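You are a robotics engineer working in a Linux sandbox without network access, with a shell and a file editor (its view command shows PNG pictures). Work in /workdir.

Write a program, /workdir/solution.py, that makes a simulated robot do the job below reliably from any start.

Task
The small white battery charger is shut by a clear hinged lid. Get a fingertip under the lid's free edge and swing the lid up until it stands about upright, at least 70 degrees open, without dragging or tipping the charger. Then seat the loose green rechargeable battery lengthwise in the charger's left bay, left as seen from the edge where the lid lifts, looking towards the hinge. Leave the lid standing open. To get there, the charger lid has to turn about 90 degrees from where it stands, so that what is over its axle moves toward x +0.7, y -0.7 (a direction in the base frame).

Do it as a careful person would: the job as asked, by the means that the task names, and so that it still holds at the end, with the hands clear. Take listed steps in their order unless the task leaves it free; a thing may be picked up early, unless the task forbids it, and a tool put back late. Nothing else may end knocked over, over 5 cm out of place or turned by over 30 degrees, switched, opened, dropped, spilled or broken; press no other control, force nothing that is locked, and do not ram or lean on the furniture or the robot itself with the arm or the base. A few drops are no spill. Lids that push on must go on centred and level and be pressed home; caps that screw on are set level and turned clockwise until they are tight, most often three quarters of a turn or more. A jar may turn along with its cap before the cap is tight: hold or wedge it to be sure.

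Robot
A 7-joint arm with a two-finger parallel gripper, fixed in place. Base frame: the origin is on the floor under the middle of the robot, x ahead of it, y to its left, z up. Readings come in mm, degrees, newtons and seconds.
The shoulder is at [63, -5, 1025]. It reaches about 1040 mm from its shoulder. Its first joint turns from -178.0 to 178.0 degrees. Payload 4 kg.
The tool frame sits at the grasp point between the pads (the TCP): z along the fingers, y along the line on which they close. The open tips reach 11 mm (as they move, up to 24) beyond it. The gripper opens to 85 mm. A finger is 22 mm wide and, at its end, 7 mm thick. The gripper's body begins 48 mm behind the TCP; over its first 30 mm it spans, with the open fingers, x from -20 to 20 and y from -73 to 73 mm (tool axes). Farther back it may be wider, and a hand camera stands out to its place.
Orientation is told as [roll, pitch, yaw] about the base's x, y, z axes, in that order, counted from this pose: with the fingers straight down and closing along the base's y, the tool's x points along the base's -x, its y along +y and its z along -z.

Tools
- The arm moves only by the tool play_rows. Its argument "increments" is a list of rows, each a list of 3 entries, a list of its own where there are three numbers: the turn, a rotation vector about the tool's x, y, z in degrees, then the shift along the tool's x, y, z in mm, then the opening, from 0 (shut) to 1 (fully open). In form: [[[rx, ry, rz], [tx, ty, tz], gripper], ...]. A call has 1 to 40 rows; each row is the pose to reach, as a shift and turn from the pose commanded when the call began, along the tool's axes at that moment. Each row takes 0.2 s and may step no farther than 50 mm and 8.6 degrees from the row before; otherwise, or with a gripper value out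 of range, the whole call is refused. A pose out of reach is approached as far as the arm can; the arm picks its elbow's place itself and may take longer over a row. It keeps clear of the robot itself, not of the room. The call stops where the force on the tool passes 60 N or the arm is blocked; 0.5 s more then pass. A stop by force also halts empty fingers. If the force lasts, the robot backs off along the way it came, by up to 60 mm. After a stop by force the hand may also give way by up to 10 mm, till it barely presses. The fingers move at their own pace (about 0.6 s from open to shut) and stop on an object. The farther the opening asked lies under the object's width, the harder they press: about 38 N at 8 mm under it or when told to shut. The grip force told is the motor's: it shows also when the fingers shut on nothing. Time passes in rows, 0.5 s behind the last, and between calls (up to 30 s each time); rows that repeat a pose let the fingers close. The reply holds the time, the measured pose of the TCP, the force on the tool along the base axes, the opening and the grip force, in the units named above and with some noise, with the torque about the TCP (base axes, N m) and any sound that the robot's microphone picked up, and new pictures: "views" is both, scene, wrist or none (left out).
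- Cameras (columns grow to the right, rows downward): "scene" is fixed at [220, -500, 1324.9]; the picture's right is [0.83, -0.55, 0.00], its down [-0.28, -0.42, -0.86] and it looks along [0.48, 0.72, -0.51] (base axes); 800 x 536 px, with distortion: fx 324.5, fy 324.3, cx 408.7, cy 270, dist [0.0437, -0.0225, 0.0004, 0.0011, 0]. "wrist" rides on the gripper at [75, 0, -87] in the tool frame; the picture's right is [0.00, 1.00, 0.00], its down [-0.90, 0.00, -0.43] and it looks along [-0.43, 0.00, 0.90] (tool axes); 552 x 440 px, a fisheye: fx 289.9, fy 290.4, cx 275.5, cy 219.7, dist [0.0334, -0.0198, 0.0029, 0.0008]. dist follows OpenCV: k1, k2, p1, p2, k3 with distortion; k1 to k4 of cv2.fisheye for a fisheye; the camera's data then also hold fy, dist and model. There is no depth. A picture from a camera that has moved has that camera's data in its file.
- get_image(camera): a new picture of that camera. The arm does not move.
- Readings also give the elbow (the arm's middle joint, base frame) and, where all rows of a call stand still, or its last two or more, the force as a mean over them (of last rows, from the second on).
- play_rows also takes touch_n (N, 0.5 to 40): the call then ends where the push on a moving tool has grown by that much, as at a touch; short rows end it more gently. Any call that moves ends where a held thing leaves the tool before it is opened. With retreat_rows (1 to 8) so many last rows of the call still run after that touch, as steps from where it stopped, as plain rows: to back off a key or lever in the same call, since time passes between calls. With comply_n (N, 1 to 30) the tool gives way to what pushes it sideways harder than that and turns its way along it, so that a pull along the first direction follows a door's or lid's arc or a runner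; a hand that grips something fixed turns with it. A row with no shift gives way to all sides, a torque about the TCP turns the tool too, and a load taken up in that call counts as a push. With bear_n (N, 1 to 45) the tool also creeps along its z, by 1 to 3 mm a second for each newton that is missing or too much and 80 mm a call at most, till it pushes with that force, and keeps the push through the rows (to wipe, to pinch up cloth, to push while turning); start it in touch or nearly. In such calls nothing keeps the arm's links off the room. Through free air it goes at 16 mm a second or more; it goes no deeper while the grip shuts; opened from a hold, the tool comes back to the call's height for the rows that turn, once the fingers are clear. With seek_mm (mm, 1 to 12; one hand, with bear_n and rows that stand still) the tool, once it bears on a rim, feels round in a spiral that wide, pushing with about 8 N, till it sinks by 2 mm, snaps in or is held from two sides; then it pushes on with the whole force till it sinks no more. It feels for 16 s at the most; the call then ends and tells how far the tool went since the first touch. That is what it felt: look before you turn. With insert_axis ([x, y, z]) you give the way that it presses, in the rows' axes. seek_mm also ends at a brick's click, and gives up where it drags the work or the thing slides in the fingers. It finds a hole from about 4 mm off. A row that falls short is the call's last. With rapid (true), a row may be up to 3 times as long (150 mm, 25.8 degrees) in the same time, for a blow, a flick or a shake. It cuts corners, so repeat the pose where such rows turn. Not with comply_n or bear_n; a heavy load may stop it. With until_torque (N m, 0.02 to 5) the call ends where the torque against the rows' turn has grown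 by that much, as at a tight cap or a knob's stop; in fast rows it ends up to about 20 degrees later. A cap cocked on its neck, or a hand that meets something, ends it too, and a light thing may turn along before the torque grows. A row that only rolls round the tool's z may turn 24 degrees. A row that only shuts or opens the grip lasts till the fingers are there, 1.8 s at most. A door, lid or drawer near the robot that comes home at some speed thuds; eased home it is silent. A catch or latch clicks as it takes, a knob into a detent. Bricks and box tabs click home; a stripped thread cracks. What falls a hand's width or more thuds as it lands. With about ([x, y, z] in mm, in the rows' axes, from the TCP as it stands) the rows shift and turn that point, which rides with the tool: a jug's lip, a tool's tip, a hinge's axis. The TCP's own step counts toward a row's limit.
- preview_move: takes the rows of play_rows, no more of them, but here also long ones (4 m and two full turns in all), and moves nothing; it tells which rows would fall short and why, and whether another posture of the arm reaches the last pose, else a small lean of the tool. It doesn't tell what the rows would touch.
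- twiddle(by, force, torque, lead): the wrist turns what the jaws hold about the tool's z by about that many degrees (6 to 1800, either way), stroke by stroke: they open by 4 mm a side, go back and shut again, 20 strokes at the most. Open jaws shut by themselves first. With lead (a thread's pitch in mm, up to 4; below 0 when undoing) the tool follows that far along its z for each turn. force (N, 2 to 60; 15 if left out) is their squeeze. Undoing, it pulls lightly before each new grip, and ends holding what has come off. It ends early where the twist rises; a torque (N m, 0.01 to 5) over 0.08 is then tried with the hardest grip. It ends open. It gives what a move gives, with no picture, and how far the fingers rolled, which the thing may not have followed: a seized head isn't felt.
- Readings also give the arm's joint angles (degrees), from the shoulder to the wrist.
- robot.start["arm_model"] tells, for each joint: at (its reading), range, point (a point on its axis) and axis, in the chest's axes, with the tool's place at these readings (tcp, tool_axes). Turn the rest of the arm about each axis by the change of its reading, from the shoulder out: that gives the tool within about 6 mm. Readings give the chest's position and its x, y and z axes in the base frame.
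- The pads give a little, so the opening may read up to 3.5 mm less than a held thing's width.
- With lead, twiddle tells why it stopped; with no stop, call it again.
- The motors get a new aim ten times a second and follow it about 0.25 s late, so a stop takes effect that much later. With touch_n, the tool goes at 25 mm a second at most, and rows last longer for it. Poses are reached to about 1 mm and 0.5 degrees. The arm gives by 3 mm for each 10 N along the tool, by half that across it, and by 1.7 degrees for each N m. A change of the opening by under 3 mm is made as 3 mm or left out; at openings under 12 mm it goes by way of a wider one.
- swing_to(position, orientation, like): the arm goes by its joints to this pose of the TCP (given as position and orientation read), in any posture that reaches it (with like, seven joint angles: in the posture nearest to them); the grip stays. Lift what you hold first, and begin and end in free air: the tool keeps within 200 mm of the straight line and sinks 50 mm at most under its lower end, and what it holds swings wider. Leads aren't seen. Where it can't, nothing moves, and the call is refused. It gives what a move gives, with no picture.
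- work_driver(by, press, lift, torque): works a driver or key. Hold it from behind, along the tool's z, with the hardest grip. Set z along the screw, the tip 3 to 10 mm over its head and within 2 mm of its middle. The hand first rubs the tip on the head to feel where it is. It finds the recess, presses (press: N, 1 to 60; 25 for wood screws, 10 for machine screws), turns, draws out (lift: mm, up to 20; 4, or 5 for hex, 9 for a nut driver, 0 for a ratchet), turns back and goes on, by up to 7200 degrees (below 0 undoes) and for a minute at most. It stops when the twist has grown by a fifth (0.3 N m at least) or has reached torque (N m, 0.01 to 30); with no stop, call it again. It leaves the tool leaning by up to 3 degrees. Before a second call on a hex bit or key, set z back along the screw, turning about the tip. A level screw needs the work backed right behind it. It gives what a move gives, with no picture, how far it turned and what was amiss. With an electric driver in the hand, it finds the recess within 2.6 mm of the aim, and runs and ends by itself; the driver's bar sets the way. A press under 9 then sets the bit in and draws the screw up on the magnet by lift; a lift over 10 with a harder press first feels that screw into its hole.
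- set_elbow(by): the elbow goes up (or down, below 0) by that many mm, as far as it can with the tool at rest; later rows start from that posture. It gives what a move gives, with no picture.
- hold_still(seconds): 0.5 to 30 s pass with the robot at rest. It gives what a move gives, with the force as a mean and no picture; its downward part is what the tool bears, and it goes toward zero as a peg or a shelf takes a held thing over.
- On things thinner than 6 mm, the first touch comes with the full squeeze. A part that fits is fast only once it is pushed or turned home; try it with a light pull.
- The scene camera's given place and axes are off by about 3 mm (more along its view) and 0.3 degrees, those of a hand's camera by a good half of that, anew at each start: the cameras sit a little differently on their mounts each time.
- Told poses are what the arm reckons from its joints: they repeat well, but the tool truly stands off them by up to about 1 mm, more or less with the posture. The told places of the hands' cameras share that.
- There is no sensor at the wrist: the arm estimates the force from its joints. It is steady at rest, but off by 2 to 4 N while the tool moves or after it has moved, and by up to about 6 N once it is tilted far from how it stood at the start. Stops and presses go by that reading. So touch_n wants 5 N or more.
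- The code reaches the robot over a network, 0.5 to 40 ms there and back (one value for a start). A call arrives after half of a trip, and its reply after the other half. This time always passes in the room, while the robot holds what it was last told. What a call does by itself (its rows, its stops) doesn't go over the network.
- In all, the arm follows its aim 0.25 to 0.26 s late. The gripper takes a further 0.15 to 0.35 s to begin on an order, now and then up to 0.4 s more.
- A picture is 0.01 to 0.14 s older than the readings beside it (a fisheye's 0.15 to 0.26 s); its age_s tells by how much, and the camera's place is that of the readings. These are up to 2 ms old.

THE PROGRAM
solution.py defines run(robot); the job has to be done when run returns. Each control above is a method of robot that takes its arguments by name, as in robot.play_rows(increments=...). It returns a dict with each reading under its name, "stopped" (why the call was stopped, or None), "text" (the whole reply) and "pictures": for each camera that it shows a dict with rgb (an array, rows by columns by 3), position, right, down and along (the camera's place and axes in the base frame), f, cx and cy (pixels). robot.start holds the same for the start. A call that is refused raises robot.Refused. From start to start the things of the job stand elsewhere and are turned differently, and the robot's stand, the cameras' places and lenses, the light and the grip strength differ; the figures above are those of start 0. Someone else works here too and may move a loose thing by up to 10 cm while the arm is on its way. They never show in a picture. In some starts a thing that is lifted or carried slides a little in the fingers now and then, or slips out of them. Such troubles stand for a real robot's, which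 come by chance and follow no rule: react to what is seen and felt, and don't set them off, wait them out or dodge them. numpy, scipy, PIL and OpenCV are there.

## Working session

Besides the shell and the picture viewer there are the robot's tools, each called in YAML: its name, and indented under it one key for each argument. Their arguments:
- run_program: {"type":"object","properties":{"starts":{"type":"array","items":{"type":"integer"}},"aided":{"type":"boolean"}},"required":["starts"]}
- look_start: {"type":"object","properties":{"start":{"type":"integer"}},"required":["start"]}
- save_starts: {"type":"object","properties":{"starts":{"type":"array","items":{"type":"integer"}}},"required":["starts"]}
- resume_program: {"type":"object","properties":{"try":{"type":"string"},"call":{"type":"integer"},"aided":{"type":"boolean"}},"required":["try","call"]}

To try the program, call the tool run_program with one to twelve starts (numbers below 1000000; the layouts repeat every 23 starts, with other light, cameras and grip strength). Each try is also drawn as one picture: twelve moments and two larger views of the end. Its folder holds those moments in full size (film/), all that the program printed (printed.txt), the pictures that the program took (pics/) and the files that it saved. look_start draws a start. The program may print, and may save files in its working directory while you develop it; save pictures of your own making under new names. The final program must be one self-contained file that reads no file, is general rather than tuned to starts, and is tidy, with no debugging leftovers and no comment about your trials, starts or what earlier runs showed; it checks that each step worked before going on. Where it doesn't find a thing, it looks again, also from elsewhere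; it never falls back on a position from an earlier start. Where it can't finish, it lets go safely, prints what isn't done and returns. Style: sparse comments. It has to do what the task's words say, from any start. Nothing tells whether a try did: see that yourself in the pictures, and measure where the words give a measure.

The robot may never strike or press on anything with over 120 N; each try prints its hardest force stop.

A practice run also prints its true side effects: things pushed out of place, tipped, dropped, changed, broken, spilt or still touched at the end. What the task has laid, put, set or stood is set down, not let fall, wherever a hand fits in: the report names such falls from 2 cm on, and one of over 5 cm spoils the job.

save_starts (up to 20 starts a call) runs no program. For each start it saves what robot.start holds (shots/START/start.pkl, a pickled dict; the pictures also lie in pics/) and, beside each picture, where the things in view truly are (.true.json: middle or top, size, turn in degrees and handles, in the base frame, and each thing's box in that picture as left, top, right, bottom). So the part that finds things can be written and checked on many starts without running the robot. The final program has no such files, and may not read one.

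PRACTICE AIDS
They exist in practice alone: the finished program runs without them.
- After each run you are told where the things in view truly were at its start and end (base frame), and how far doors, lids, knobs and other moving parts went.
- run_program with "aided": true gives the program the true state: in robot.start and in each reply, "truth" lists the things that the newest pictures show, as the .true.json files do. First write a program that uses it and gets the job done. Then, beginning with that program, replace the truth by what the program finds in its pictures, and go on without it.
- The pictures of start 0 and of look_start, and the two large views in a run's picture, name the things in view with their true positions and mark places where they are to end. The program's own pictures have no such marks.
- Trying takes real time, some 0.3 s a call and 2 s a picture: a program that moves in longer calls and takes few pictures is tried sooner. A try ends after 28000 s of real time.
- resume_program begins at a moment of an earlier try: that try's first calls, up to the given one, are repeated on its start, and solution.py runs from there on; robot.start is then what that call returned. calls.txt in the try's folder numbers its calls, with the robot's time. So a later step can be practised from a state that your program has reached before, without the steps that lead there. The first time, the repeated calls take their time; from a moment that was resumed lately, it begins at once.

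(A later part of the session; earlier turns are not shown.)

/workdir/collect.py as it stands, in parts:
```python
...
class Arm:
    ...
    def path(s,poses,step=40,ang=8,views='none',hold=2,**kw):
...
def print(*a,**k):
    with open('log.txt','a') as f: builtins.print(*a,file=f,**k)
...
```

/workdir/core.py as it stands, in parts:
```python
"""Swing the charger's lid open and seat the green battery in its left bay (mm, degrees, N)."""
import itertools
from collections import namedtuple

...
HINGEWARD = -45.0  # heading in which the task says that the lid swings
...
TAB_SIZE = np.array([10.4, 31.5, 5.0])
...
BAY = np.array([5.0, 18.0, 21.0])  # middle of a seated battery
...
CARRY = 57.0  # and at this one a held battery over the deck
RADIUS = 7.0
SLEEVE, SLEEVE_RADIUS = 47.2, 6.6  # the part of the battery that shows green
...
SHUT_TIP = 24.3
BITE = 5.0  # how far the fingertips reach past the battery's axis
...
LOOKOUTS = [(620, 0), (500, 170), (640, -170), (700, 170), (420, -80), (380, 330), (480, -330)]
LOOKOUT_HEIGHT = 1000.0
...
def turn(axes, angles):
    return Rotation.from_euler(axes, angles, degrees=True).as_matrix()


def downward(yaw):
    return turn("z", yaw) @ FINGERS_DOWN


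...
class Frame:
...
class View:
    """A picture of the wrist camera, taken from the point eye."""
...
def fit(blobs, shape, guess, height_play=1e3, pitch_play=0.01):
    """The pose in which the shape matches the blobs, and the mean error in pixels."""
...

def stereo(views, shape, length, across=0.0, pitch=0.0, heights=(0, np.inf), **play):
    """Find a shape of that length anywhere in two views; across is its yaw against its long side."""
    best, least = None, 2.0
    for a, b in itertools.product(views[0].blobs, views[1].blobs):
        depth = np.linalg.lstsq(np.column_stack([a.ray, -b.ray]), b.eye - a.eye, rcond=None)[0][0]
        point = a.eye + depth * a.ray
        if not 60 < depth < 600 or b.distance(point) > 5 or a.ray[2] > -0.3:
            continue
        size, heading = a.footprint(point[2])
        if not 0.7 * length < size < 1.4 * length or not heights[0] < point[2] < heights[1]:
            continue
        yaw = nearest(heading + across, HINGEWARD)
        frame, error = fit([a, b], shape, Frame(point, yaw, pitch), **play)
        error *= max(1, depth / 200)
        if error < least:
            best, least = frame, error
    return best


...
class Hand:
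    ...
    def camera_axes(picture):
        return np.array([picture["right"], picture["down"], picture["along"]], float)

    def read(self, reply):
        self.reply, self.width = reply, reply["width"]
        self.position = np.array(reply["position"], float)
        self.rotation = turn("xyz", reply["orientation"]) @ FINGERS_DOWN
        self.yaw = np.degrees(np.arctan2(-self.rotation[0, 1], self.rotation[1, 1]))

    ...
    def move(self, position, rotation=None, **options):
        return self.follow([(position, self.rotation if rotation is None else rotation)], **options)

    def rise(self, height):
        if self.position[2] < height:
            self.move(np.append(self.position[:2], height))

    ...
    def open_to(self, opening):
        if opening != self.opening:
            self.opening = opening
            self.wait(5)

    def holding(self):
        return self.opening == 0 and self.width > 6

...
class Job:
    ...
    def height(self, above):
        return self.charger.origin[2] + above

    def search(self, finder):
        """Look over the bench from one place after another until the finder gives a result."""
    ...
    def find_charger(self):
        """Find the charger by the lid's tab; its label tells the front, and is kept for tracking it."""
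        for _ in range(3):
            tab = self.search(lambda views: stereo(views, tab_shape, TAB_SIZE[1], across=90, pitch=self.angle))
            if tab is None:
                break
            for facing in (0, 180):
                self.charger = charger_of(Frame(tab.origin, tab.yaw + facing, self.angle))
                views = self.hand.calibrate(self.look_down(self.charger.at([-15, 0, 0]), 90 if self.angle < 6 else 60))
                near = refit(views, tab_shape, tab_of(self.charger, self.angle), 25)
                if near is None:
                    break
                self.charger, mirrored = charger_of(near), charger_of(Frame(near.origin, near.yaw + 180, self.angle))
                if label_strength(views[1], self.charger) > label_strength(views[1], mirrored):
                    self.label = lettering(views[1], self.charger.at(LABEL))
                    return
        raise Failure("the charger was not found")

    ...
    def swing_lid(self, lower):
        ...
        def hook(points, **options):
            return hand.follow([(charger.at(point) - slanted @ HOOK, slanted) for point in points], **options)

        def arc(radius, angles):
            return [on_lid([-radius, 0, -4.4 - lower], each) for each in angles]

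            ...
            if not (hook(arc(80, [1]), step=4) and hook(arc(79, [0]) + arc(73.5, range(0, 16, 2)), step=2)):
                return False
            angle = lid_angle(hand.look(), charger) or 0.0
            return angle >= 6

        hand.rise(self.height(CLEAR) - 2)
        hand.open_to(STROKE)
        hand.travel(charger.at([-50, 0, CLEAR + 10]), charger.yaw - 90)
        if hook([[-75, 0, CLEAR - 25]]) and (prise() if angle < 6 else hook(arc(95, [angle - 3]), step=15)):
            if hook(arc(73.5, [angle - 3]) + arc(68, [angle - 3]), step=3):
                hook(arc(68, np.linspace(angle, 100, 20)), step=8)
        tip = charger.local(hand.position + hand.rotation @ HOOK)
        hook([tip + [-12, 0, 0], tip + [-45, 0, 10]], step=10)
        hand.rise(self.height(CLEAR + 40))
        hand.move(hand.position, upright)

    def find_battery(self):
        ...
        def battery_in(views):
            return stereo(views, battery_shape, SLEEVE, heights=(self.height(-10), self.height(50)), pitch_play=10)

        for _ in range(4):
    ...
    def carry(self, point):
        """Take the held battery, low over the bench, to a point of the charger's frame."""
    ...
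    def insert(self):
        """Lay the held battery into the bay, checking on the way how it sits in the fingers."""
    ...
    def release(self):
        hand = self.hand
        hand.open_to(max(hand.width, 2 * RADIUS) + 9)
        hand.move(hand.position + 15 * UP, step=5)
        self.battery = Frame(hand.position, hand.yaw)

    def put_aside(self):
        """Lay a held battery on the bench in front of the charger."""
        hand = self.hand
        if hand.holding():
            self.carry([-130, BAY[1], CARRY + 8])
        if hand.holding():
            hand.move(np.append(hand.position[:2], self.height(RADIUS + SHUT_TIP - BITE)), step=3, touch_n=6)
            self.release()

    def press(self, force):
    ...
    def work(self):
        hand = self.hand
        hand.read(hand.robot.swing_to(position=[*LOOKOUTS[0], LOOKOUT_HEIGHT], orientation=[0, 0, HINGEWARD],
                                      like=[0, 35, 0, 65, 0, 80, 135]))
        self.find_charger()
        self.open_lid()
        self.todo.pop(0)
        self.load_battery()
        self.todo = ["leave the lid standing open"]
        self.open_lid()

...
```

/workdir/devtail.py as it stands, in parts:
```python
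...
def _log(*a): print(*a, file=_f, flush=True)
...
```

View /workdir/m.png

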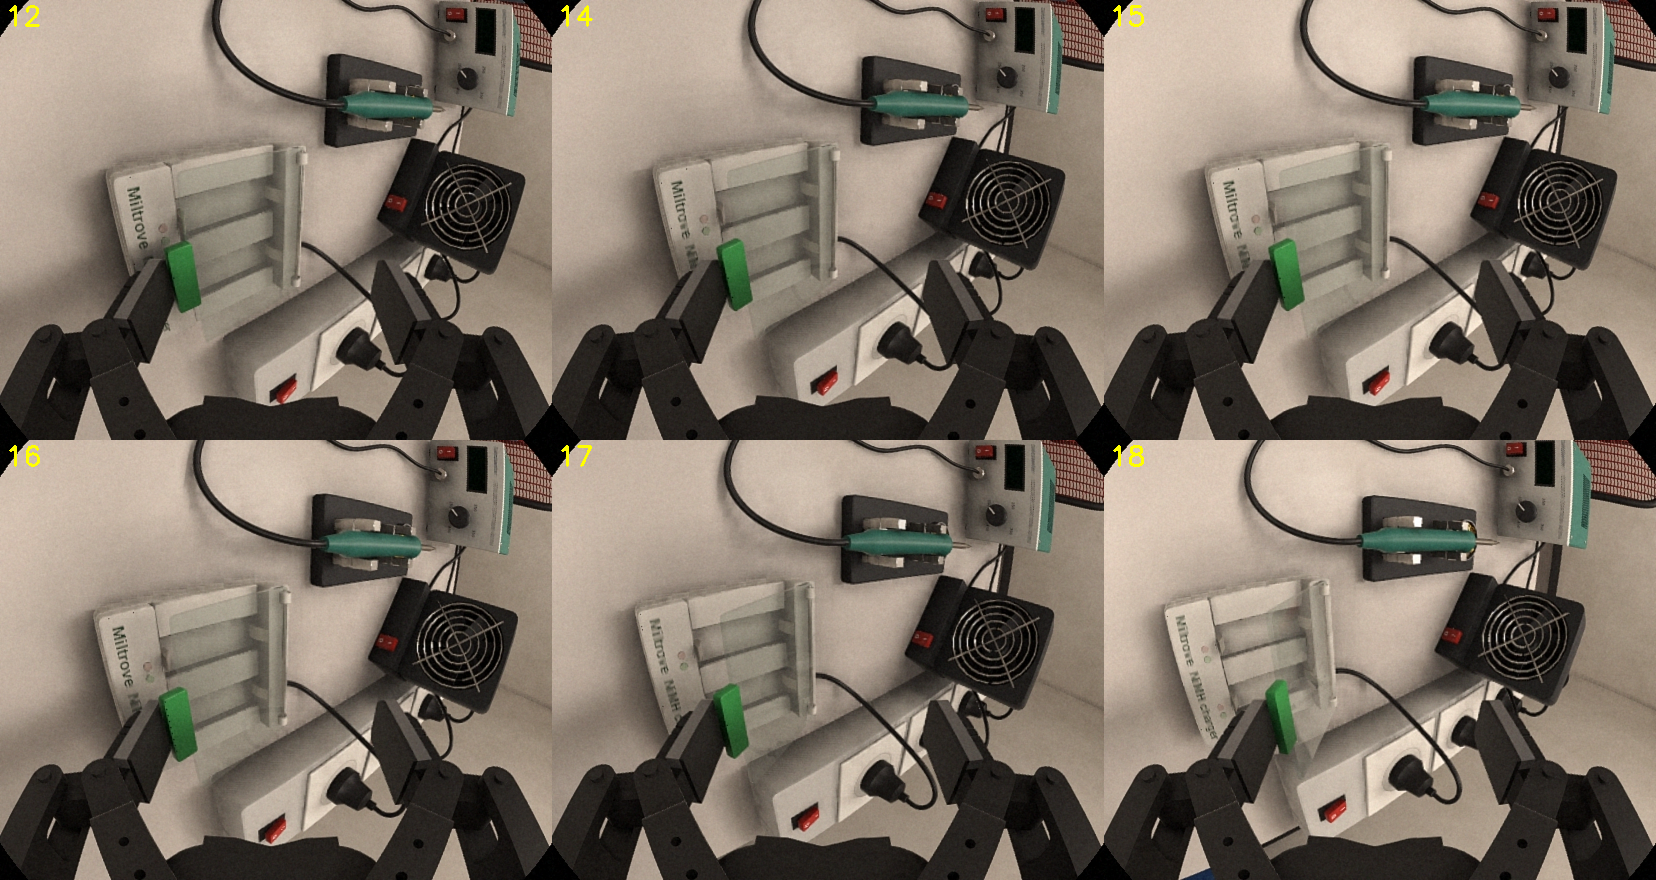

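```bash
cd /workdir && cp core.py core_v2.py && python - <<'E'
s=open('core.py').read()
def rep(a,b):
    global s
    assert s.count(a)==1,(s.count(a),a)
    s=s.replace(a,b)
rep('''hook(arc(95, [angle - 3]), step=15)):
            if hook(arc(73.5, [angle - 3]) + arc(68, [angle - 3]), step=3):
''','''hook(arc(95, [angle - 6]), step=15)):
            if hook(arc(73.5, [angle - 6]) + arc(68, [angle - 6]), step=3):
''')
rep('''def stereo(views, shape, length, across=0.0, pitch=0.0, heights=(0, np.inf), **play):
    """Find a shape of that length anywhere in two views; across is its yaw against its long side."""''',
'''def stereo(views, shape, lengths, across=0.0, pitch=0.0, heights=(0, np.inf), **play):
    """Find a shape anywhere in two views; lengths bound its long side, and across is its yaw against that."""''')
rep('''        if not 0.7 * length < size < 1.4 * length or not heights[0] < point[2] < heights[1]:''',
'''        if not lengths[0] < size < lengths[1] or not heights[0] < point[2] < heights[1]:''')
rep('''stereo(views, tab_shape, TAB_SIZE[1], across=90, pitch=self.angle))''','''stereo(views, tab_shape, (22, 44), across=90, pitch=self.angle))''')
rep('''def stereo(views, shape, lengths, across=0.0, pitch=0.0, heights''','''def stereo(views, shape, lengths, across=0.0, pitches=(0,), heights''')
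rep('''across=90, pitch=self.angle))''','''across=90, pitches=[self.angle]))''')
rep('''        frame, error = fit([a, b], shape, Frame(point, yaw, pitch), **play)
        error *= max(1, depth / 200)
        if error < least:
            best, least = frame, error
''','''        for pitch in pitches:
            frame, error = fit([a, b], shape, Frame(point, yaw, pitch), **play)
            error *= max(1, depth / 200)
            if error < least:
                best, least = frame, error
''')
open('core.py','w').write(s)
E
cat > t11.py <<'E'
import pickle,glob,re
from core import *
np.set_printoptions(suppress=True,linewidth=200,precision=1)
def mk(sh):
    pic=sh['pictures']['wrist']; ax=Hand.camera_axes(pic); return View(pic,ax,sh['pose'][0]+sh['mount']@ax)
for d in sorted(glob.glob('runs/013_*'))+sorted(glob.glob('runs/012_*')):
    S=pickle.load(open(d+'/shots.pkl','rb'))
    idx=[int(re.search(r'PIC(\d+)',l).group(1)) for l in open(d+'/log.txt') if 'look_twice.look' in l and 'PIC' in l][::2]
    out=[]
    for i in idx[2:22]:
        V=[mk(S[i]),mk(S[i+1])]; tb=[t for t in S[i]['truth']+S[i+1]['truth'] if t['name']=='rechargeable battery']
        kw=dict(heights=(730,790),pitch_play=10)
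        a=stereo(V,battery_shape,(33,66),**kw); b=stereo(V,battery_shape,(12,90),pitches=(0,90),**kw)
        f=lambda r:'-' if r is None else 'FALSE' if not tb else f"{np.linalg.norm(r.origin-tb[0]['centre']):.0f}/{r.pitch:.0f}"
        out.append(f"{f(a)}" + (f"|{f(b)}" if f(a)!=f(b) else ''))
    print(d[5:],' '.join(out))
E
python t11.py
```

```text
013_start212 2/-1 2/7 2/2 1/-1 1/2 1/2 1/-0 1/2|1/182 1/-30|1/150 1/-28|1/151 1/-0 2/1|2/181 2/3 1/-4
013_start213 - 2/-1 2/3 0/1 1/2 2/-2 1/2 2/-1|2/179 2/-1 1/0 3/-3|3/177
013_start214 - 1/1 1/2 0/1 1/2 1/-1 1/1|1/181 0/0 1/1|1/181 2/10 1/-4|1/176
013_start215 - 1/0 1/1 2/1|2/181 - - -|4/82 -|2/81 - 7/7|4/84 -|5/85 -|3/81 -|2/81 - 3/8|2/83 -|6/85 -|4/82 -|2/81 - 7/7|4/84
013_start216 2/-2 2/-2 2/1|2/180 2/-1 2/0|2/1 2/0 2/-1|2/178 1/1 1/-0 2/0|2/180 2/0|2/180 2/0|2/180 1/10 3/-2
013_start217 - 3/4 2/1 2/-1 2/1|2/180 2/1 2/1|2/181 1/-0|1/179 1/-0 2/-10 1/0|1/180 2/11 2/-4
012_start200 - - 3/-4 2/3 1/10 2/-3
012_start201 - - 1/-2|0/-1 1/1 1/-0 2/-3|2/177
012_start202 - - 1/-3 2/3 1/1 1/10 2/-3
012_start203 2/2 1/1 0/3 2/2|2/182 2/0|2/180 1/10 2/-3
012_start204 - - 2/-4 2/3 1/1|1/181 1/10 2/-2
012_start205 1/2 1/0 2/4|2/184 1/3|1/183 1/3 1/0|1/180 1/-3
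012_start206 - - - 2/-5 1/1 1/11 2/-3
012_start207 3/3 4/3 2/4 2/3 1/11 3/-1
012_start208 - - 2/-0|2/9 1/3 1/0 1/-3|1/177 2/-3
012_start209 1/2|1/182 3/3|3/183 2/5 2/1 1/-3 3/-2|3/178
012_start210 2/-3|2/-2 2/-2 2/5 1/2 1/11 2/-3
012_start211 - - 2/5|2/6 0/2 1/8 1/-4 0/-4 2/-3
```

```bash
cd /workdir && python - <<'E'
s=open('core.py').read()
def rep(a,b):
    global s
    assert s.count(a)==1,(s.count(a),a)
    s=s.replace(a,b)
rep('''across=0.0, pitches=(0,), heights''','''across=0.0, pitch=0.0, heights''')
rep('''across=90, pitches=[self.angle]))''','''across=90, pitch=self.angle))''')
rep('''        for pitch in pitches:
            frame, error = fit([a, b], shape, Frame(point, yaw, pitch), **play)
            error *= max(1, depth / 200)
            if error < least:
                best, least = frame, error
''','''        frame, error = fit([a, b], shape, Frame(point, yaw, pitch), **play)
        error *= max(1, depth / 200)
        if error < least:
            best, least = frame, error
''')
rep('''            return stereo(views, battery_shape, SLEEVE, heights=(self.height(-10), self.height(50)), pitch_play=10)
''','''            options = {"heights": (self.height(-10), self.height(55)), "pitch_play": 10}
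            lying = stereo(views, battery_shape, (33, 66), **options)
            return lying or stereo(views, battery_shape, (12, 90), pitch=90, **options)
''')
rep('''        """Lay a held battery on the bench in front of the charger."""
        hand = self.hand
        if hand.holding():
            self.carry([-130, BAY[1], CARRY + 8])
        if hand.holding():
            hand.move(np.append(hand.position[:2], self.height(RADIUS + SHUT_TIP - BITE)), step=3, touch_n=6)
            self.release()
''','''        """Lay a held battery on the bench in front of the charger; one held on end is leant over first."""
        hand = self.hand
        if not hand.holding():
            return
        steepness = abs(self.battery.axes[2, 0])
        self.carry([-130, BAY[1], CARRY + 8 + 20 * steepness])
        if steepness > 0.9:
            hand.move(hand.position, hand.rotation @ turn("y", -28))
        if hand.holding():
            hand.move(np.append(hand.position[:2], self.height(RADIUS + SHUT_TIP - BITE)), step=3, touch_n=6)
            self.release()
''')
open('core.py','w').write(s)
E
python - <<'E'
import sys; sys.path.insert(0,'/workdir')
from core import *
np.set_printoptions(suppress=True,precision=2)
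R=downward(0)@turn('y',-28)
print('wrist dir',-R[:,2],'camera low edge',R@[100,0,-68], R@[75,0,-87])
E
```

```text
wrist dir [-0.47 -0.    0.88] camera low edge [-120.22    0.     13.09] [-107.07    0.     41.61]
```

```bash
cd /workdir && grep -n "" runs/013_start215/calls.txt | sed -n 58,82p | cut -c1-160; grep -n "DROP" -A6 runs/013_start215/log.txt | cut -c1-150
cat > resume_open.py <<'E'

_in2 = Job.__init__
def _in3(self, robot): _in2(self, robot); self.angle = 96.0
Job.__init__ = _in3
E
cat core.py devtail.py resume_open.py > solution.py
```

```text
58:58 109.1 s play_rows
59:59 110.8 s play_rows
60:60 111.7 s play_rows
61:61 114.1 s play_rows
62:62 116.2 s play_rows
63:63 117.5 s play_rows
64:64 120.6 s play_rows
65:65 122.1 s play_rows
66:66 124.0 s play_rows
67:67 125.9 s play_rows
68:68 127.4 s play_rows
69:69 129.7 s play_rows
70:70 131.2 s play_rows
71:71 132.1 s play_rows
72:72 133.6 s play_rows
73:73 134.5 s play_rows
74:74 136.1 s play_rows
75:75 137.0 s play_rows
76:76 138.5 s play_rows
77:77 139.4 s play_rows
78:78 141.0 s play_rows
79:79 142.9 s play_rows
80:80 143.8 s play_rows
81:81 145.6 s play_rows
82:82 146.5 s play_rows
90:DROP at -49
91-124 _dropper.open_to.wait [-49.6  17.2  56.5] y-44.5 w24.0 F [-1.1, -0.5, 0.0]   
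92-126 _dropper.open_to.wait [-49.6  17.2  56.5] y-44.5 w0.0 F [-1.1, -0.6, 0.0]   
93-127 look_down.rise.move [-49.5  16.9 123.4] y-44.5 w0.0 F [1.8, 0.1, 0.0]   
94-130 look_down.open_to.wait [-49.5  16.9 123.2] y-44.5 w84.8 F [1.8, 0.1, 0.0]   
95-131 look_down.look_twice.travel [-15.3 -30.1 124.4] y-44.8 w84.8 F [-0.5, 0.9, -0.2]   
96-132 look_twice.look.wait [-15.3 -30.  124.6] y-44.8 w84.8 F [-0.4, 0.9, -0.3]   PIC21 lid 95.5 piv [676.0, -188.0] bat [-68.6  17.7  25. ] yaw 162.
```

resume_program:
  try: "013_start215"
  call: 71
  aided: true

```text
start 215: the program ran to its end; ended at 280 s after 88 calls; force stops 0; side effects: none; picture: runs/015_start215/film.png
truly, at the start (base frame, mm): charger lid middle [650.0, -162.0, 772.0], turned to -0.0 degrees (shut 0.0, open 105.0); rechargeable battery middle [512.0, 50.0, 747.0], turned -111.0 degrees; first charger bay top [663.0, -150.0, 754.0], turned -135.0 degrees
truly, at the end (base frame, mm): charger lid middle [678.0, -189.0, 808.0], turned to 95.6 degrees (shut 0.0, open 105.0); rechargeable battery middle [663.0, -148.0, 761.0], turned -44.0 degrees; first charger bay top [663.0, -148.0, 754.0], turned -134.0 degrees; battery charger middle [646.0, -158.0, 754.0], turned -134.0 degrees; charger cord middle [658.0, -280.0, 793.0]; soldering iron middle [806.0, -226.0, 776.0], turned -45.0 degrees; long socket rail switch middle [570.0, -273.0, 784.0], turned to 12.0 degrees (shut -12.0, open 12.0); charger plug middle [624.0, -327.0, 791.0], turned -135.0 degrees; iron cord middle [819.0, -147.0, 748.0]; alkaline battery middle [779.0, -6.0, 751.0], turned -45.0 degrees; iron rest middle [807.0, -227.0, 761.0], turned -135.0 degrees; alkaline battery middle [802.0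, 9.0, 751.0], turned -45.0 degrees; fan rotor middle [796.0, -345.0, 820.0], turned to -0.0 degrees (shut 0.0, open 360.0); fan switch middle [763.0, -319.0, 755.0], turned to -12.0 degrees (shut -12.0, open 12.0); blue battery tray middle [817.0, 32.0, 751.0], turned -135.0 degrees; fume fan middle [796.0, -349.0, 805.0], turned -170.0 degrees
truly, parts that move: charger lid turns from 0 (shut) to 105 (open) degrees: -0 at the start, -0 to 95.6 on the way, 95.6 at the end; long socket rail switch turns from -12 (shut) to 12 (open) degrees: 12 at the start, 12 to 12 on the way, 12 at the end; test wheel turns from 0 (shut) to 360 (open) degrees: -0 at the start, -0 to -0 on the way, -0 at the end; fan switch turns from -12 (shut) to 12 (open) degrees: -12 at the start, -12 to -12 on the way, -12 at the end; fan rotor turns from 0 (shut) to 360 (open) degrees: -0 at the start, -0 to -0 on the way, -0 at the end; temperature dial turns from 0 (shut) to 270 (open) degrees: 0 at the start, 0 to 0 on the way, 0 at the end; sprung charger contact slides from 0 (shut) to 3 (open) mm: -0 at the start, -0 to 1.2 on the way, -0 at the end
Done: the battery is seated and the lid stands 96 degrees open.
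```

```bash
cd /workdir && grep -E "PIC|=> (pick|tight|carry|insert|press)|put_aside|stopped" runs/015_start215/log.txt | sed -e 's/F \[[^]]*\]//' | cut -c1-190; sed -n '/def press/,/return home/p' core.py
```

```text
132 _in.__init__.__init__ [ 615.  -169.9  865.8] y-44.8 w84.8    PIC0 lid 95.5 piv [676.0, -188.0] bat [-68.6  17.7  25. ] yaw 162.0 tilt 90
136 look_twice.look.wait [ 591.9  -28.3 1000.1] y-44.9 w84.8    PIC1 lid 95.5 piv [676.0, -188.0] bat [-68.6  17.7  25. ] yaw 162.0 tilt 90
139 look_twice.look.wait [648.4  27.9 999.5] y-45.0 w84.8    PIC2 lid 95.5 piv [676.0, -188.0] bat [-68.6  17.7  25. ] yaw 162.0 tilt 90
142 look_twice.look.wait [472.2 141.4 999.4] y-45.1 w84.8    PIC3 lid 95.5 piv [676.0, -188.0] bat [-68.6  17.7  25. ] yaw 162.0 tilt 90
144 look_twice.look.wait [ 528.2  199.1 1000.3] y-45.1 w84.8    PIC4 lid 95.5 piv [676.0, -188.0] bat [-68.6  17.7  25. ] yaw 162.0 tilt 90
148 look_twice.look.wait [ 611.8 -199.  1001.3] y-45.1 w84.8    PIC5 lid 95.5 piv [676.0, -188.0] bat [-68.6  17.7  25. ] yaw 162.0 tilt 90
151 look_twice.look.wait [ 668.  -141.   999.9] y-45.1 w84.8    PIC6 lid 95.5 piv [676.0, -188.0] bat [-68.6  17.7  25. ] yaw 162.0 tilt 90
154 look_twice.look.wait [-15.1 -29.6 125.5] y-45.5 w84.8    PIC7 lid 95.5 piv [676.0, -188.0] bat [-68.6  17.7  25. ] yaw 162.0 tilt 90
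156 look_twice.look.wait [-14.  30. 125.] y-46.1 w84.8    PIC8 lid 95.5 piv [676.0, -188.0] bat [-68.6  17.7  25. ] yaw 162.0 tilt 90
161 look_twice.look.wait [-128.8   53.5  257.2] y-45.2 w84.8    PIC9 lid 95.5 piv [676.0, -188.0] bat [-68.6  17.7  25. ] yaw 162.0 tilt 90
163 look_twice.look.wait [-128.7  132.9  257.4] y-45.2 w84.8    PIC10 lid 95.5 piv [676.0, -188.0] bat [-68.6  17.7  25. ] yaw 162.0 tilt 90
166 look_twice.look.wait [-68.5 -11.9 125.2] y-45.1 w84.8    PIC11 lid 95.5 piv [676.0, -188.0] bat [-68.6  17.7  25. ] yaw 162.0 tilt 90
169 look_twice.look.wait [-69.   48.  124.9] y-44.6 w84.8    PIC12 lid 95.5 piv [676.0, -188.0] bat [-68.6  17.7  25. ] yaw 162.0 tilt 90
   => tight_grasp (0, 0)
176 hover.look.wait [-67.9  17.1  57.6] y-43.5 w21.5    PIC13 lid 95.5 piv [676.0, -188.0] bat [-68.6  17.7  25. ] yaw 162.0 tilt 90
   => pick True
184 put_aside.carry.travel [-129.3   18.3   84.6] y-44.9 w14.0    
   => carry True
186 load_battery.put_aside.move [-129.6   18.2   84.4] y-45.2 w14.0    
190 load_battery.put_aside.move [-129.1   17.4   36.3] y-45.2 w14.0  stopped in row 19: the force on the tool changed by as much as was asked; the commanded pose now lies on the row's line, 
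194 put_aside.release.move [-129.4   17.8   51.4] y-45.2 w22.8    
200 look_twice.look.wait [-14.6 -29.4 124.7] y-44.7 w85.2    PIC14 lid 95.5 piv [676.0, -188.0] bat [-140.    18.4    7. ] yaw 136.0 tilt 93
203 look_twice.look.wait [-15.3  30.  125.1] y-44.9 w85.2    PIC15 lid 95.5 piv [676.0, -188.0] bat [-140.    18.4    7. ] yaw 136.0 tilt 93
206 look_twice.look.wait [-128.5  -11.3  125. ] y-44.9 w85.2    PIC16 lid 95.5 piv [676.0, -188.0] bat [-140.    18.4    7. ] yaw 136.0 tilt 93
208 look_twice.look.wait [-129.6   48.7  125.1] y-44.9 w85.2    PIC17 lid 95.5 piv [676.0, -188.0] bat [-140.    18.4    7. ] yaw 136.0 tilt 93
214 hover.look.wait [-137.2   18.8   61.5] y-44.2 w33.5    PIC18 lid 95.5 piv [676.0, -188.0] bat [-140.    18.4    7. ] yaw 136.0 tilt 93
225 hover.look.wait [-137.7   18.9   61.8] y135.8 w33.5    PIC19 lid 95.5 piv [676.0, -188.0] bat [-140.    18.4    7. ] yaw 136.0 tilt 93
227 hover.look.wait [-136.2   19.1   46.4] y135.3 w33.5    PIC20 lid 95.5 piv [676.0, -188.0] bat [-140.    18.4    7. ] yaw 136.0 tilt 93
   => pick True
   => carry True
239 insert.look.wait [-90.4  18.4  57. ] y-44.9 w14.0    PIC21 lid 95.5 piv [676.0, -188.0] bat [-91.9  18.4  38. ] yaw -45.0 tilt 92
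   => carry True
242 insert.look.wait [ 6.  18.2 56.8] y-44.4 w14.0    PIC22 lid 95.5 piv [676.0, -188.0] bat [ 4.2 18.4 38. ] yaw -44.0 tilt 92
   => insert True
255 look_twice.look.wait [-14.8 -29.8 124.3] y-44.9 w85.2    PIC23 lid 95.6 piv [676.0, -187.0] bat [ 4.9 17.7 28. ] yaw -44.0 tilt 91
258 look_twice.look.wait [-14.9  29.4 125.3] y-44.4 w85.2    PIC24 lid 95.6 piv [676.0, -187.0] bat [ 4.9 17.7 28. ] yaw -44.0 tilt 91
   => press True
276 look_twice.look.wait [-15.4 -29.3 124.7] y-44.1 w85.2    PIC25 lid 95.6 piv [676.0, -187.0] bat [ 4.2 18.4 21. ] yaw -44.0 tilt 89
279 look_twice.look.wait [-14.8  29.9 124.8] y-44.0 w85.2    PIC26 lid 95.6 piv [676.0, -187.0] bat [ 4.2 18.4 21. ] yaw -44.0 tilt 89
    def press(self, force):
        """Push the battery home with the shut fingertips; True if they then stand at its seated height."""
        hand, top = self.hand, BAY + (RADIUS + SHUT_TIP) * UP
        hand.open_to(0)
        hand.move(self.charger.at(top + 14 * UP), downward(self.charger.yaw), step=20)
        hand.move(self.charger.at(top - 0.7 * force * UP), downward(self.charger.yaw), step=1.5, touch_n=force)
        home = self.charger.local(hand.position)[2] < top[2] + 1.2
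        hand.move(hand.position + 15 * UP, step=5)
        hand.open_to(2 * RADIUS)
        return home
```

View /workdir/runs/015_start215/film.png

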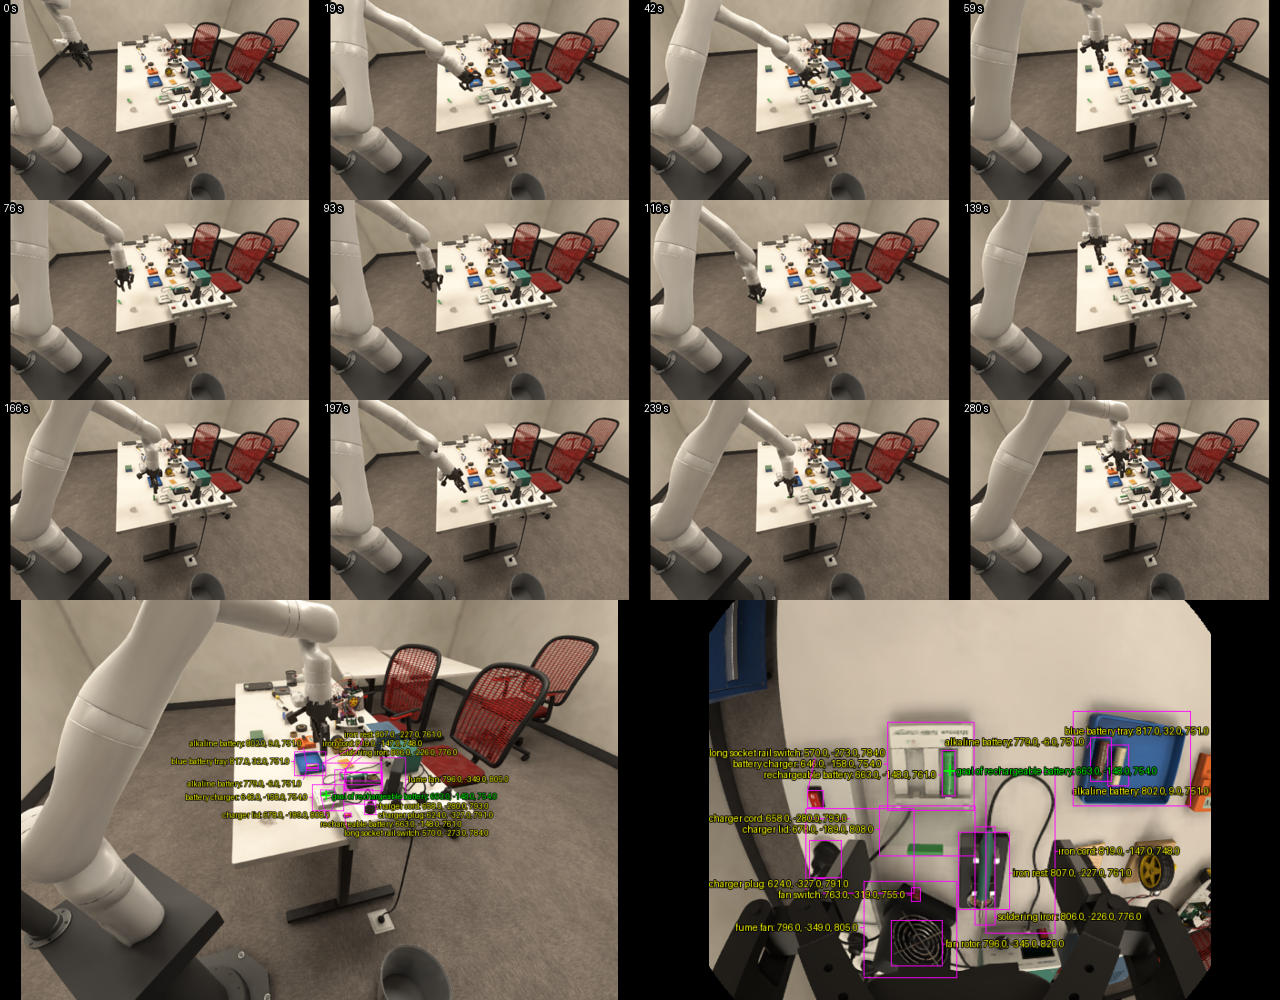

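```bash
cd /workdir && python - <<'E'
s=open('core.py').read()
def rep(a,b):
    global s
    assert s.count(a)==1,(s.count(a),a)
    s=s.replace(a,b)
rep('''        hand.read(hand.robot.swing_to(position=[*LOOKOUTS[0], LOOKOUT_HEIGHT], orientation=[0, 0, HINGEWARD],
                                      like=[0, 35, 0, 65, 0, 80, 135]))
''','''        with contextlib.suppress(hand.robot.Refused):  # the search also gets there, in the present posture
            hand.read(hand.robot.swing_to(position=[*LOOKOUTS[0], LOOKOUT_HEIGHT], orientation=[0, 0, HINGEWARD],
                                          like=[0, 35, 0, 65, 0, 80, 135]))
''')
rep('import itertools\n','import contextlib\nimport itertools\n')
open('core.py','w').write(s)
E
cat > drop.py <<'E'

_n = [0]; _ins = Job.insert
def _dropper(self):
    if _n[0] >= 3: return _ins(self)
    _n[0] += 1
    rng = np.random.default_rng(int(_S[0]['pictures']['wrist']['rgb'].sum()) + _n[0])
    x = rng.uniform(-42, 8)
    if not self.carry([-90, BAY[1], CARRY]): return False
    self.carry([x, BAY[1] + rng.uniform(-9, 7), CARRY]); _log('DROP at', round(x))
    self.hand.open_to(30); self.hand.rise(self.height(80)); self.hand.open_to(0)
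    return False
Job.insert = _dropper
E
cat core.py devtail.py drop.py > solution.py
```

```text
(no output)
```

run_program:
  starts: [218,219,220,221,222,240]
  aided: true

```text
start 218: the program ran to its end; ended at 434 s after 245 calls; force stops 0; side effects: none; picture: runs/016_start218/film.png
truly, at the start (base frame, mm): charger lid middle [685.0, -56.0, 772.0], turned to -0.0 degrees (shut 0.0, open 105.0); rechargeable battery middle [694.0, 141.0, 747.0], turned -120.0 degrees; first charger bay top [699.0, -44.0, 754.0], turned -135.0 degrees
truly, at the end (base frame, mm): charger lid middle [715.0, -85.0, 808.0], turned to 95.7 degrees (shut 0.0, open 105.0); rechargeable battery middle [699.0, -45.0, 761.0], turned -45.0 degrees; first charger bay top [699.0, -44.0, 754.0], turned -135.0 degrees; battery charger middle [683.0, -53.0, 754.0], turned -135.0 degrees; charger cord middle [694.0, -175.0, 793.0]; soldering iron middle [841.0, -120.0, 776.0], turned -45.0 degrees; long socket rail switch middle [606.0, -167.0, 784.0], turned to 12.0 degrees (shut -12.0, open 12.0); charger plug middle [659.0, -220.0, 791.0], turned -135.0 degrees; iron cord middle [854.0, -41.0, 748.0]; alkaline battery middle [814.0, 100.0, 751.0], turned -45.0 degrees; iron rest middle [843.0, -121.0, 761.0], turned -135.0 degrees; alkaline battery middle [837.0, 115.0, 751.0], turned -45.0 degrees; fan rotor middle [831.0, -239.0, 820.0], turned to -0.0 degrees (shut 0.0, open 360.0); fan switch middle [798.0, -213.0, 755.0], turned to -12.0 degrees (shut -12.0, open 12.0); fume fan middle [832.0, -243.0, 805.0], turned -170.0 degrees; blue battery tray middle [852.0, 138.0, 751.0], turned -135.0 degrees
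truly, parts that move: charger lid turns from 0 (shut) to 105 (open) degrees: -0 at the start, -0 to 95.7 on the way, 95.7 at the end; long socket rail switch turns from -12 (shut) to 12 (open) degrees: 12 at the start, 12 to 12 on the way, 12 at the end; fan rotor turns from 0 (shut) to 360 (open) degrees: -0 at the start, -0 to -0 on the way, -0 at the end; fan switch turns from -12 (shut) to 12 (open) degrees: -12 at the start, -12 to -12 on the way, -12 at the end; sprung charger contact slides from 0 (shut) to 3 (open) mm: -0 at the start, -0 to 1.2 on the way, -0 at the end; test wheel turns from 0 (shut) to 360 (open) degrees: -0 at the start, -0 to -0 on the way, -0 at the end; tester plunger slides from 0 (shut) to 8 (open) mm: -0 at the start, -0 to -0 on the way, -0 at the end
Done: the battery is seated and the lid stands 96 degrees open.

start 219: the program ran to its end; ended at 428 s after 235 calls; force stops 0; side effects: none; picture: runs/016_start219/film.png
truly, at the start (base frame, mm): charger lid middle [685.0, -127.0, 772.0], turned to -0.0 degrees (shut 0.0, open 105.0); rechargeable battery middle [577.0, 103.0, 747.0], turned -33.0 degrees; first charger bay top [699.0, -114.0, 754.0], turned -135.0 degrees; battery charger middle [682.0, -124.0, 754.0], turned -135.0 degrees
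truly, at the end (base frame, mm): charger lid middle [715.0, -156.0, 808.0], turned to 96.9 degrees (shut 0.0, open 105.0); rechargeable battery middle [699.0, -116.0, 761.0], turned -46.0 degrees; first charger bay top [700.0, -114.0, 754.0], turned -136.0 degrees; battery charger middle [683.0, -124.0, 754.0], turned -136.0 degrees; charger cord middle [694.0, -245.0, 793.0]; soldering iron middle [841.0, -190.0, 776.0], turned -45.0 degrees; long socket rail switch middle [606.0, -238.0, 784.0], turned to 12.0 degrees (shut -12.0, open 12.0); charger plug middle [659.0, -291.0, 791.0], turned -135.0 degrees; iron cord middle [854.0, -112.0, 748.0]; alkaline battery middle [814.0, 29.0, 751.0], turned -45.0 degrees; iron rest middle [843.0, -192.0, 761.0], turned -135.0 degrees; alkaline battery middle [837.0, 44.0, 751.0], turned -45.0 degrees; fan rotor middle [831.0, -310.0, 820.0], turned to -0.0 degrees (shut 0.0, open 360.0); fan switch middle [798.0, -283.0, 755.0], turned to -12.0 degrees (shut -12.0, open 12.0); fume fan middle [832.0, -314.0, 805.0], turned -170.0 degrees; blue battery tray middle [852.0, 67.0, 751.0], turned -135.0 degrees
truly, parts that move: charger lid turns from 0 (shut) to 105 (open) degrees: -0 at the start, -0 to 96.9 on the way, 96.9 at the end; long socket rail switch turns from -12 (shut) to 12 (open) degrees: 12 at the start, 12 to 12 on the way, 12 at the end; fan switch turns from -12 (shut) to 12 (open) degrees: -12 at the start, -12 to -12 on the way, -12 at the end; fan rotor turns from 0 (shut) to 360 (open) degrees: -0 at the start, -0 to -0 on the way, -0 at the end; test wheel turns from 0 (shut) to 360 (open) degrees: -0 at the start, -0 to -0 on the way, -0 at the end; sprung charger contact slides from 0 (shut) to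 3 (open) mm: -0 at the start, -0 to 1.2 on the way, -0 at the end
Done: the battery is seated and the lid stands 98 degrees open.

start 220: the program ran to its end; ended at 341 s after 183 calls; force stops 0; side effects: none; picture: runs/016_start220/film.png
truly, at the start (base frame, mm): charger lid middle [650.0, -91.0, 772.0], turned to -0.0 degrees (shut 0.0, open 105.0); rechargeable battery middle [558.0, 159.0, 747.0], turned -104.0 degrees; first charger bay top [663.0, -79.0, 754.0], turned -135.0 degrees; battery charger middle [647.0, -88.0, 754.0], turned -135.0 degrees; long socket rail switch middle [570.0, -203.0, 784.0], turned to 12.0 degrees (shut -12.0, open 12.0); charger cord middle [658.0, -210.0, 793.0]; charger plug middle [624.0, -256.0, 791.0], turned -135.0 degrees; alkaline battery middle [779.0, 65.0, 751.0], turned -45.0 degrees; alkaline battery middle [802.0, 79.0, 751.0], turned -45.0 degrees; soldering iron middle [806.0, -155.0, 776.0], turned -45.0 degrees; blue battery tray middle [817.0, 103.0, 751.0], turned -135.0 degrees
truly, at the end (base frame, mm): charger lid middle [680.0, -121.0, 808.0], turned to 96.5 degrees (shut 0.0, open 105.0); rechargeable battery middle [664.0, -80.0, 761.0], turned -45.0 degrees; first charger bay top [664.0, -80.0, 754.0], turned -135.0 degrees; battery charger middle [648.0, -89.0, 754.0], turned -135.0 degrees; charger cord middle [659.0, -210.0, 793.0]; soldering iron middle [806.0, -155.0, 776.0], turned -45.0 degrees; long socket rail switch middle [570.0, -203.0, 784.0], turned to 12.0 degrees (shut -12.0, open 12.0); charger plug middle [624.0, -256.0, 791.0], turned -135.0 degrees; iron cord middle [819.0, -76.0, 748.0]; alkaline battery middle [779.0, 65.0, 751.0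], turned -45.0 degrees; iron rest middle [807.0, -156.0, 761.0], turned -135.0 degrees; alkaline battery middle [802.0, 79.0, 751.0], turned -45.0 degrees; fan rotor middle [796.0, -275.0, 820.0], turned to -0.0 degrees (shut 0.0, open 360.0); fan switch middle [763.0, -248.0, 755.0], turned to -12.0 degrees (shut -12.0, open 12.0); fume fan middle [796.0, -278.0, 805.0], turned -170.0 degrees; blue battery tray middle [817.0, 103.0, 751.0], turned -135.0 degrees
truly, parts that move: charger lid turns from 0 (shut) to 105 (open) degrees: -0 at the start, -0 to 96.5 on the way, 96.5 at the end; long socket rail switch turns from -12 (shut) to 12 (open) degrees: 12 at the start, 12 to 12 on the way, 12 at the end; fan rotor turns from 0 (shut) to 360 (open) degrees: -0 at the start, -0 to -0 on the way, -0 at the end; fan switch turns from -12 (shut) to 12 (open) degrees: -12 at the start, -12 to -12 on the way, -12 at the end; sprung charger contact slides from 0 (shut) to 3 (open) mm: -0 at the start, -0 to 1.2 on the way, -0 at the end; test wheel turns from 0 (shut) to 360 (open) degrees: -0 at the start, -0 to -0 on the way, -0 at the end; tester plunger slides from 0 (shut) to 8 (open) mm: -0 at the start, -0 to -0 on the way, -0 at the end
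Done: the battery is seated and the lid stands 96 degrees open.

start 221: the program ran to its end; ended at 453 s after 244 calls; force stops 0; side effects: none; picture: runs/016_start221/film.png
truly, at the start (base frame, mm): charger lid middle [685.0, -56.0, 772.0], turned to -0.0 degrees (shut 0.0, open 105.0); rechargeable battery middle [612.0, 230.0, 747.0], turned -111.0 degrees; first charger bay top [699.0, -44.0, 754.0], turned -135.0 degrees; long socket rail switch middle [606.0, -167.0, 784.0], turned to 12.0 degrees (shut -12.0, open 12.0); charger plug middle [659.0, -220.0, 791.0], turned -135.0 degrees; fan plug middle [724.0, -286.0, 791.0], turned -135.0 degrees; charger cord middle [694.0, -174.0, 793.0]; fan cord middle [774.0, -286.0, 811.0]; station plug middle [789.0, -351.0, 791.0], turned -135.0 degrees
truly, at the end (base frame, mm): charger lid middle [715.0, -85.0, 808.0], turned to 96.7 degrees (shut 0.0, open 105.0); rechargeable battery middle [699.0, -43.0, 761.0], turned -45.0 degrees; first charger bay top [700.0, -43.0, 754.0], turned -135.0 degrees; battery charger middle [683.0, -52.0, 754.0], turned -135.0 degrees; charger cord middle [694.0, -174.0, 793.0]; soldering iron middle [841.0, -120.0, 776.0], turned -45.0 degrees; long socket rail switch middle [606.0, -167.0, 784.0], turned to 12.0 degrees (shut -12.0, open 12.0); charger plug middle [659.0, -220.0, 791.0], turned -135.0 degrees; iron cord middle [854.0, -41.0, 748.0]; alkaline battery middle [814.0, 100.0, 751.0], turned -45.0 degrees; iron rest middle [843.0, -121.0, 761.0], turned -135.0 degrees; alkaline battery middle [837.0, 115.0, 751.0], turned -45.0 degrees; fan rotor middle [831.0, -239.0, 820.0], turned to -0.0 degrees (shut 0.0, open 360.0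); fan switch middle [798.0, -213.0, 755.0], turned to -12.0 degrees (shut -12.0, open 12.0); fume fan middle [832.0, -243.0, 805.0], turned -170.0 degrees; blue battery tray middle [852.0, 138.0, 751.0], turned -135.0 degrees
truly, parts that move: charger lid turns from 0 (shut) to 105 (open) degrees: -0 at the start, -0 to 96.7 on the way, 96.7 at the end; long socket rail switch turns from -12 (shut) to 12 (open) degrees: 12 at the start, 12 to 12 on the way, 12 at the end; fan rotor turns from 0 (shut) to 360 (open) degrees: -0 at the start, -0 to -0 on the way, -0 at the end; fan switch turns from -12 (shut) to 12 (open) degrees: -12 at the start, -12 to -12 on the way, -12 at the end; sprung charger contact slides from 0 (shut) to 3 (open) mm: -0 at the start, -0 to 1.2 on the way, -0 at the end; test wheel turns from 0 (shut) to 360 (open) degrees: -0 at the start, -0 to -0 on the way, -0 at the end; tester plunger slides from 0 (shut) to 8 (open) mm: -0 at the start, -0 to -0 on the way, -0 at the end
Done: the battery is seated and the lid stands 97 degrees open.

start 222: the program ran to its end; ended at 466 s after 260 calls; force stops 0; side effects: none; picture: runs/016_start222/film.png
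truly, at the start (base frame, mm): charger lid middle [685.0, -127.0, 772.0], turned to -0.0 degrees (shut 0.0, open 105.0); rechargeable battery middle [689.0, 126.0, 747.0], turned 80.0 degrees; first charger bay top [699.0, -114.0, 754.0], turned -135.0 degrees
truly, at the end (base frame, mm): charger lid middle [715.0, -157.0, 808.0], turned to 96.5 degrees (shut 0.0, open 105.0); rechargeable battery middle [700.0, -115.0, 761.0], turned -45.0 degrees; first charger bay top [699.0, -115.0, 754.0], turned -135.0 degrees; battery charger middle [683.0, -124.0, 754.0], turned -135.0 degrees; charger cord middle [694.0, -245.0, 793.0]; soldering iron middle [841.0, -190.0, 776.0], turned -45.0 degrees; long socket rail switch middle [606.0, -238.0, 784.0], turned to 12.0 degrees (shut -12.0, open 12.0); charger plug middle [659.0, -291.0, 791.0], turned -135.0 degrees; iron cord middle [854.0, -112.0, 748.0]; alkaline battery middle [814.0, 29.0, 751.0], turned -45.0 degrees; iron rest middle [843.0, -192.0, 761.0], turned -135.0 degrees; alkaline battery middle [837.0, 44.0, 751.0], turned -45.0 degrees; fan rotor middle [831.0, -310.0, 820.0], turned to -0.0 degrees (shut 0.0, open 360.0); fan switch middle [798.0, -283.0, 755.0], turned to -12.0 degrees (shut -12.0, open 12.0); fume fan middle [832.0, -314.0, 805.0], turned -170.0 degrees; blue battery tray middle [852.0, 67.0, 751.0], turned -135.0 degrees
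truly, parts that move: charger lid turns from 0 (shut) to 105 (open) degrees: -0 at the start, -0 to 96.5 on the way, 96.5 at the end; long socket rail switch turns from -12 (shut) to 12 (open) degrees: 12 at the start, 12 to 12 on the way, 12 at the end; fan switch turns from -12 (shut) to 12 (open) degrees: -12 at the start, -12 to -12 on the way, -12 at the end; fan rotor turns from 0 (shut) to 360 (open) degrees: -0 at the start, -0 to -0 on the way, -0 at the end; test wheel turns from 0 (shut) to 360 (open) degrees: -0 at the start, -0 to -0 on the way, -0 at the end; sprung charger contact slides from 0 (shut) to 3 (open) mm: -0 at the start, -0 to 1.2 on the way, -0 at the end; tester plunger slides from 0 (shut) to 8 (open) mm: -0 at the start, -0 to -0 on the way, -0 at the end
Done: the battery is seated and the lid stands 96 degrees open.

start 240: the program ran to its end; ended at 455 s after 242 calls; force stops 0; side effects: none; picture: runs/016_start240/film.png
truly, at the start (base frame, mm): charger lid middle [721.0, -91.0, 772.0], turned to -0.0 degrees (shut 0.0, open 105.0); rechargeable battery middle [681.0, 94.0, 747.0], turned 37.0 degrees; first charger bay top [734.0, -79.0, 754.0], turned -135.0 degrees; long socket rail switch middle [641.0, -203.0, 784.0], turned to 12.0 degrees (shut -12.0, open 12.0); charger plug middle [694.0, -256.0, 791.0], turned -135.0 degrees; charger cord middle [729.0, -210.0, 793.0]; battery charger middle [718.0, -88.0, 754.0], turned -135.0 degrees; fan plug middle [759.0, -321.0, 791.0], turned -135.0 degrees; fan cord middle [809.0, -321.0, 811.0]; fan rotor middle [867.0, -275.0, 820.0], turned to -0.0 degrees (shut 0.0, open 360.0); fan switch middle [833.0, -248.0, 755.0], turned to -12.0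 degrees (shut -12.0, open 12.0); soldering iron middle [877.0, -155.0, 776.0], turned -45.0 degrees; fume fan middle [867.0, -278.0, 805.0], turned -170.0 degrees; station plug middle [825.0, -386.0, 791.0], turned -135.0 degrees; iron rest middle [878.0, -156.0, 761.0], turned -135.0 degrees
truly, at the end (base frame, mm): charger lid middle [751.0, -120.0, 808.0], turned to 95.7 degrees (shut 0.0, open 105.0); rechargeable battery middle [737.0, -79.0, 761.0], turned -46.0 degrees; first charger bay top [736.0, -79.0, 754.0], turned -136.0 degrees; battery charger middle [720.0, -88.0, 754.0], turned -136.0 degrees; charger cord middle [729.0, -210.0, 793.0]; soldering iron middle [877.0, -155.0, 776.0], turned -45.0 degrees; long socket rail switch middle [641.0, -203.0, 784.0], turned to 12.0 degrees (shut -12.0, open 12.0); charger plug middle [694.0, -256.0, 791.0], turned -135.0 degrees; iron cord middle [890.0, -76.0, 748.0]; alkaline battery middle [849.0, 65.0, 751.0], turned -45.0 degrees; iron rest middle [878.0, -156.0, 761.0], turned -135.0 degrees; alkaline battery middle [873.0, 79.0, 751.0], turned -45.0 degrees; fan rotor middle [867.0, -275.0, 820.0], turned to -0.0 degrees (shut 0.0, open 360.0); fan switch middle [833.0, -248.0, 755.0], turned to -12.0 degrees (shut -12.0, open 12.0); fume fan middle [867.0, -278.0, 805.0], turned -170.0 degrees; blue battery tray middle [887.0, 103.0, 751.0], turned -135.0 degrees
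truly, parts that move: charger lid turns from 0 (shut) to 105 (open) degrees: -0 at the start, -0 to 95.7 on the way, 95.7 at the end; long socket rail switch turns from -12 (shut) to 12 (open) degrees: 12 at the start, 12 to 12 on the way, 12 at the end; fan rotor turns from 0 (shut) to 360 (open) degrees: -0 at the start, -0 to -0 on the way, -0 at the end; fan switch turns from -12 (shut) to 12 (open) degrees: -12 at the start, -12 to -12 on the way, -12 at the end; sprung charger contact slides from 0 (shut) to 3 (open) mm: -0 at the start, -0 to 0.5 on the way, -0 at the end; test wheel turns from 0 (shut) to 360 (open) degrees: -0 at the start, -0 to -0 on the way, -0 at the end; tester plunger slides from 0 (shut) to 8 (open) mm: -0 at the start, -0 to -0 on the way, -0 at the end
Done: the battery is seated and the lid stands 96 degrees open.
```

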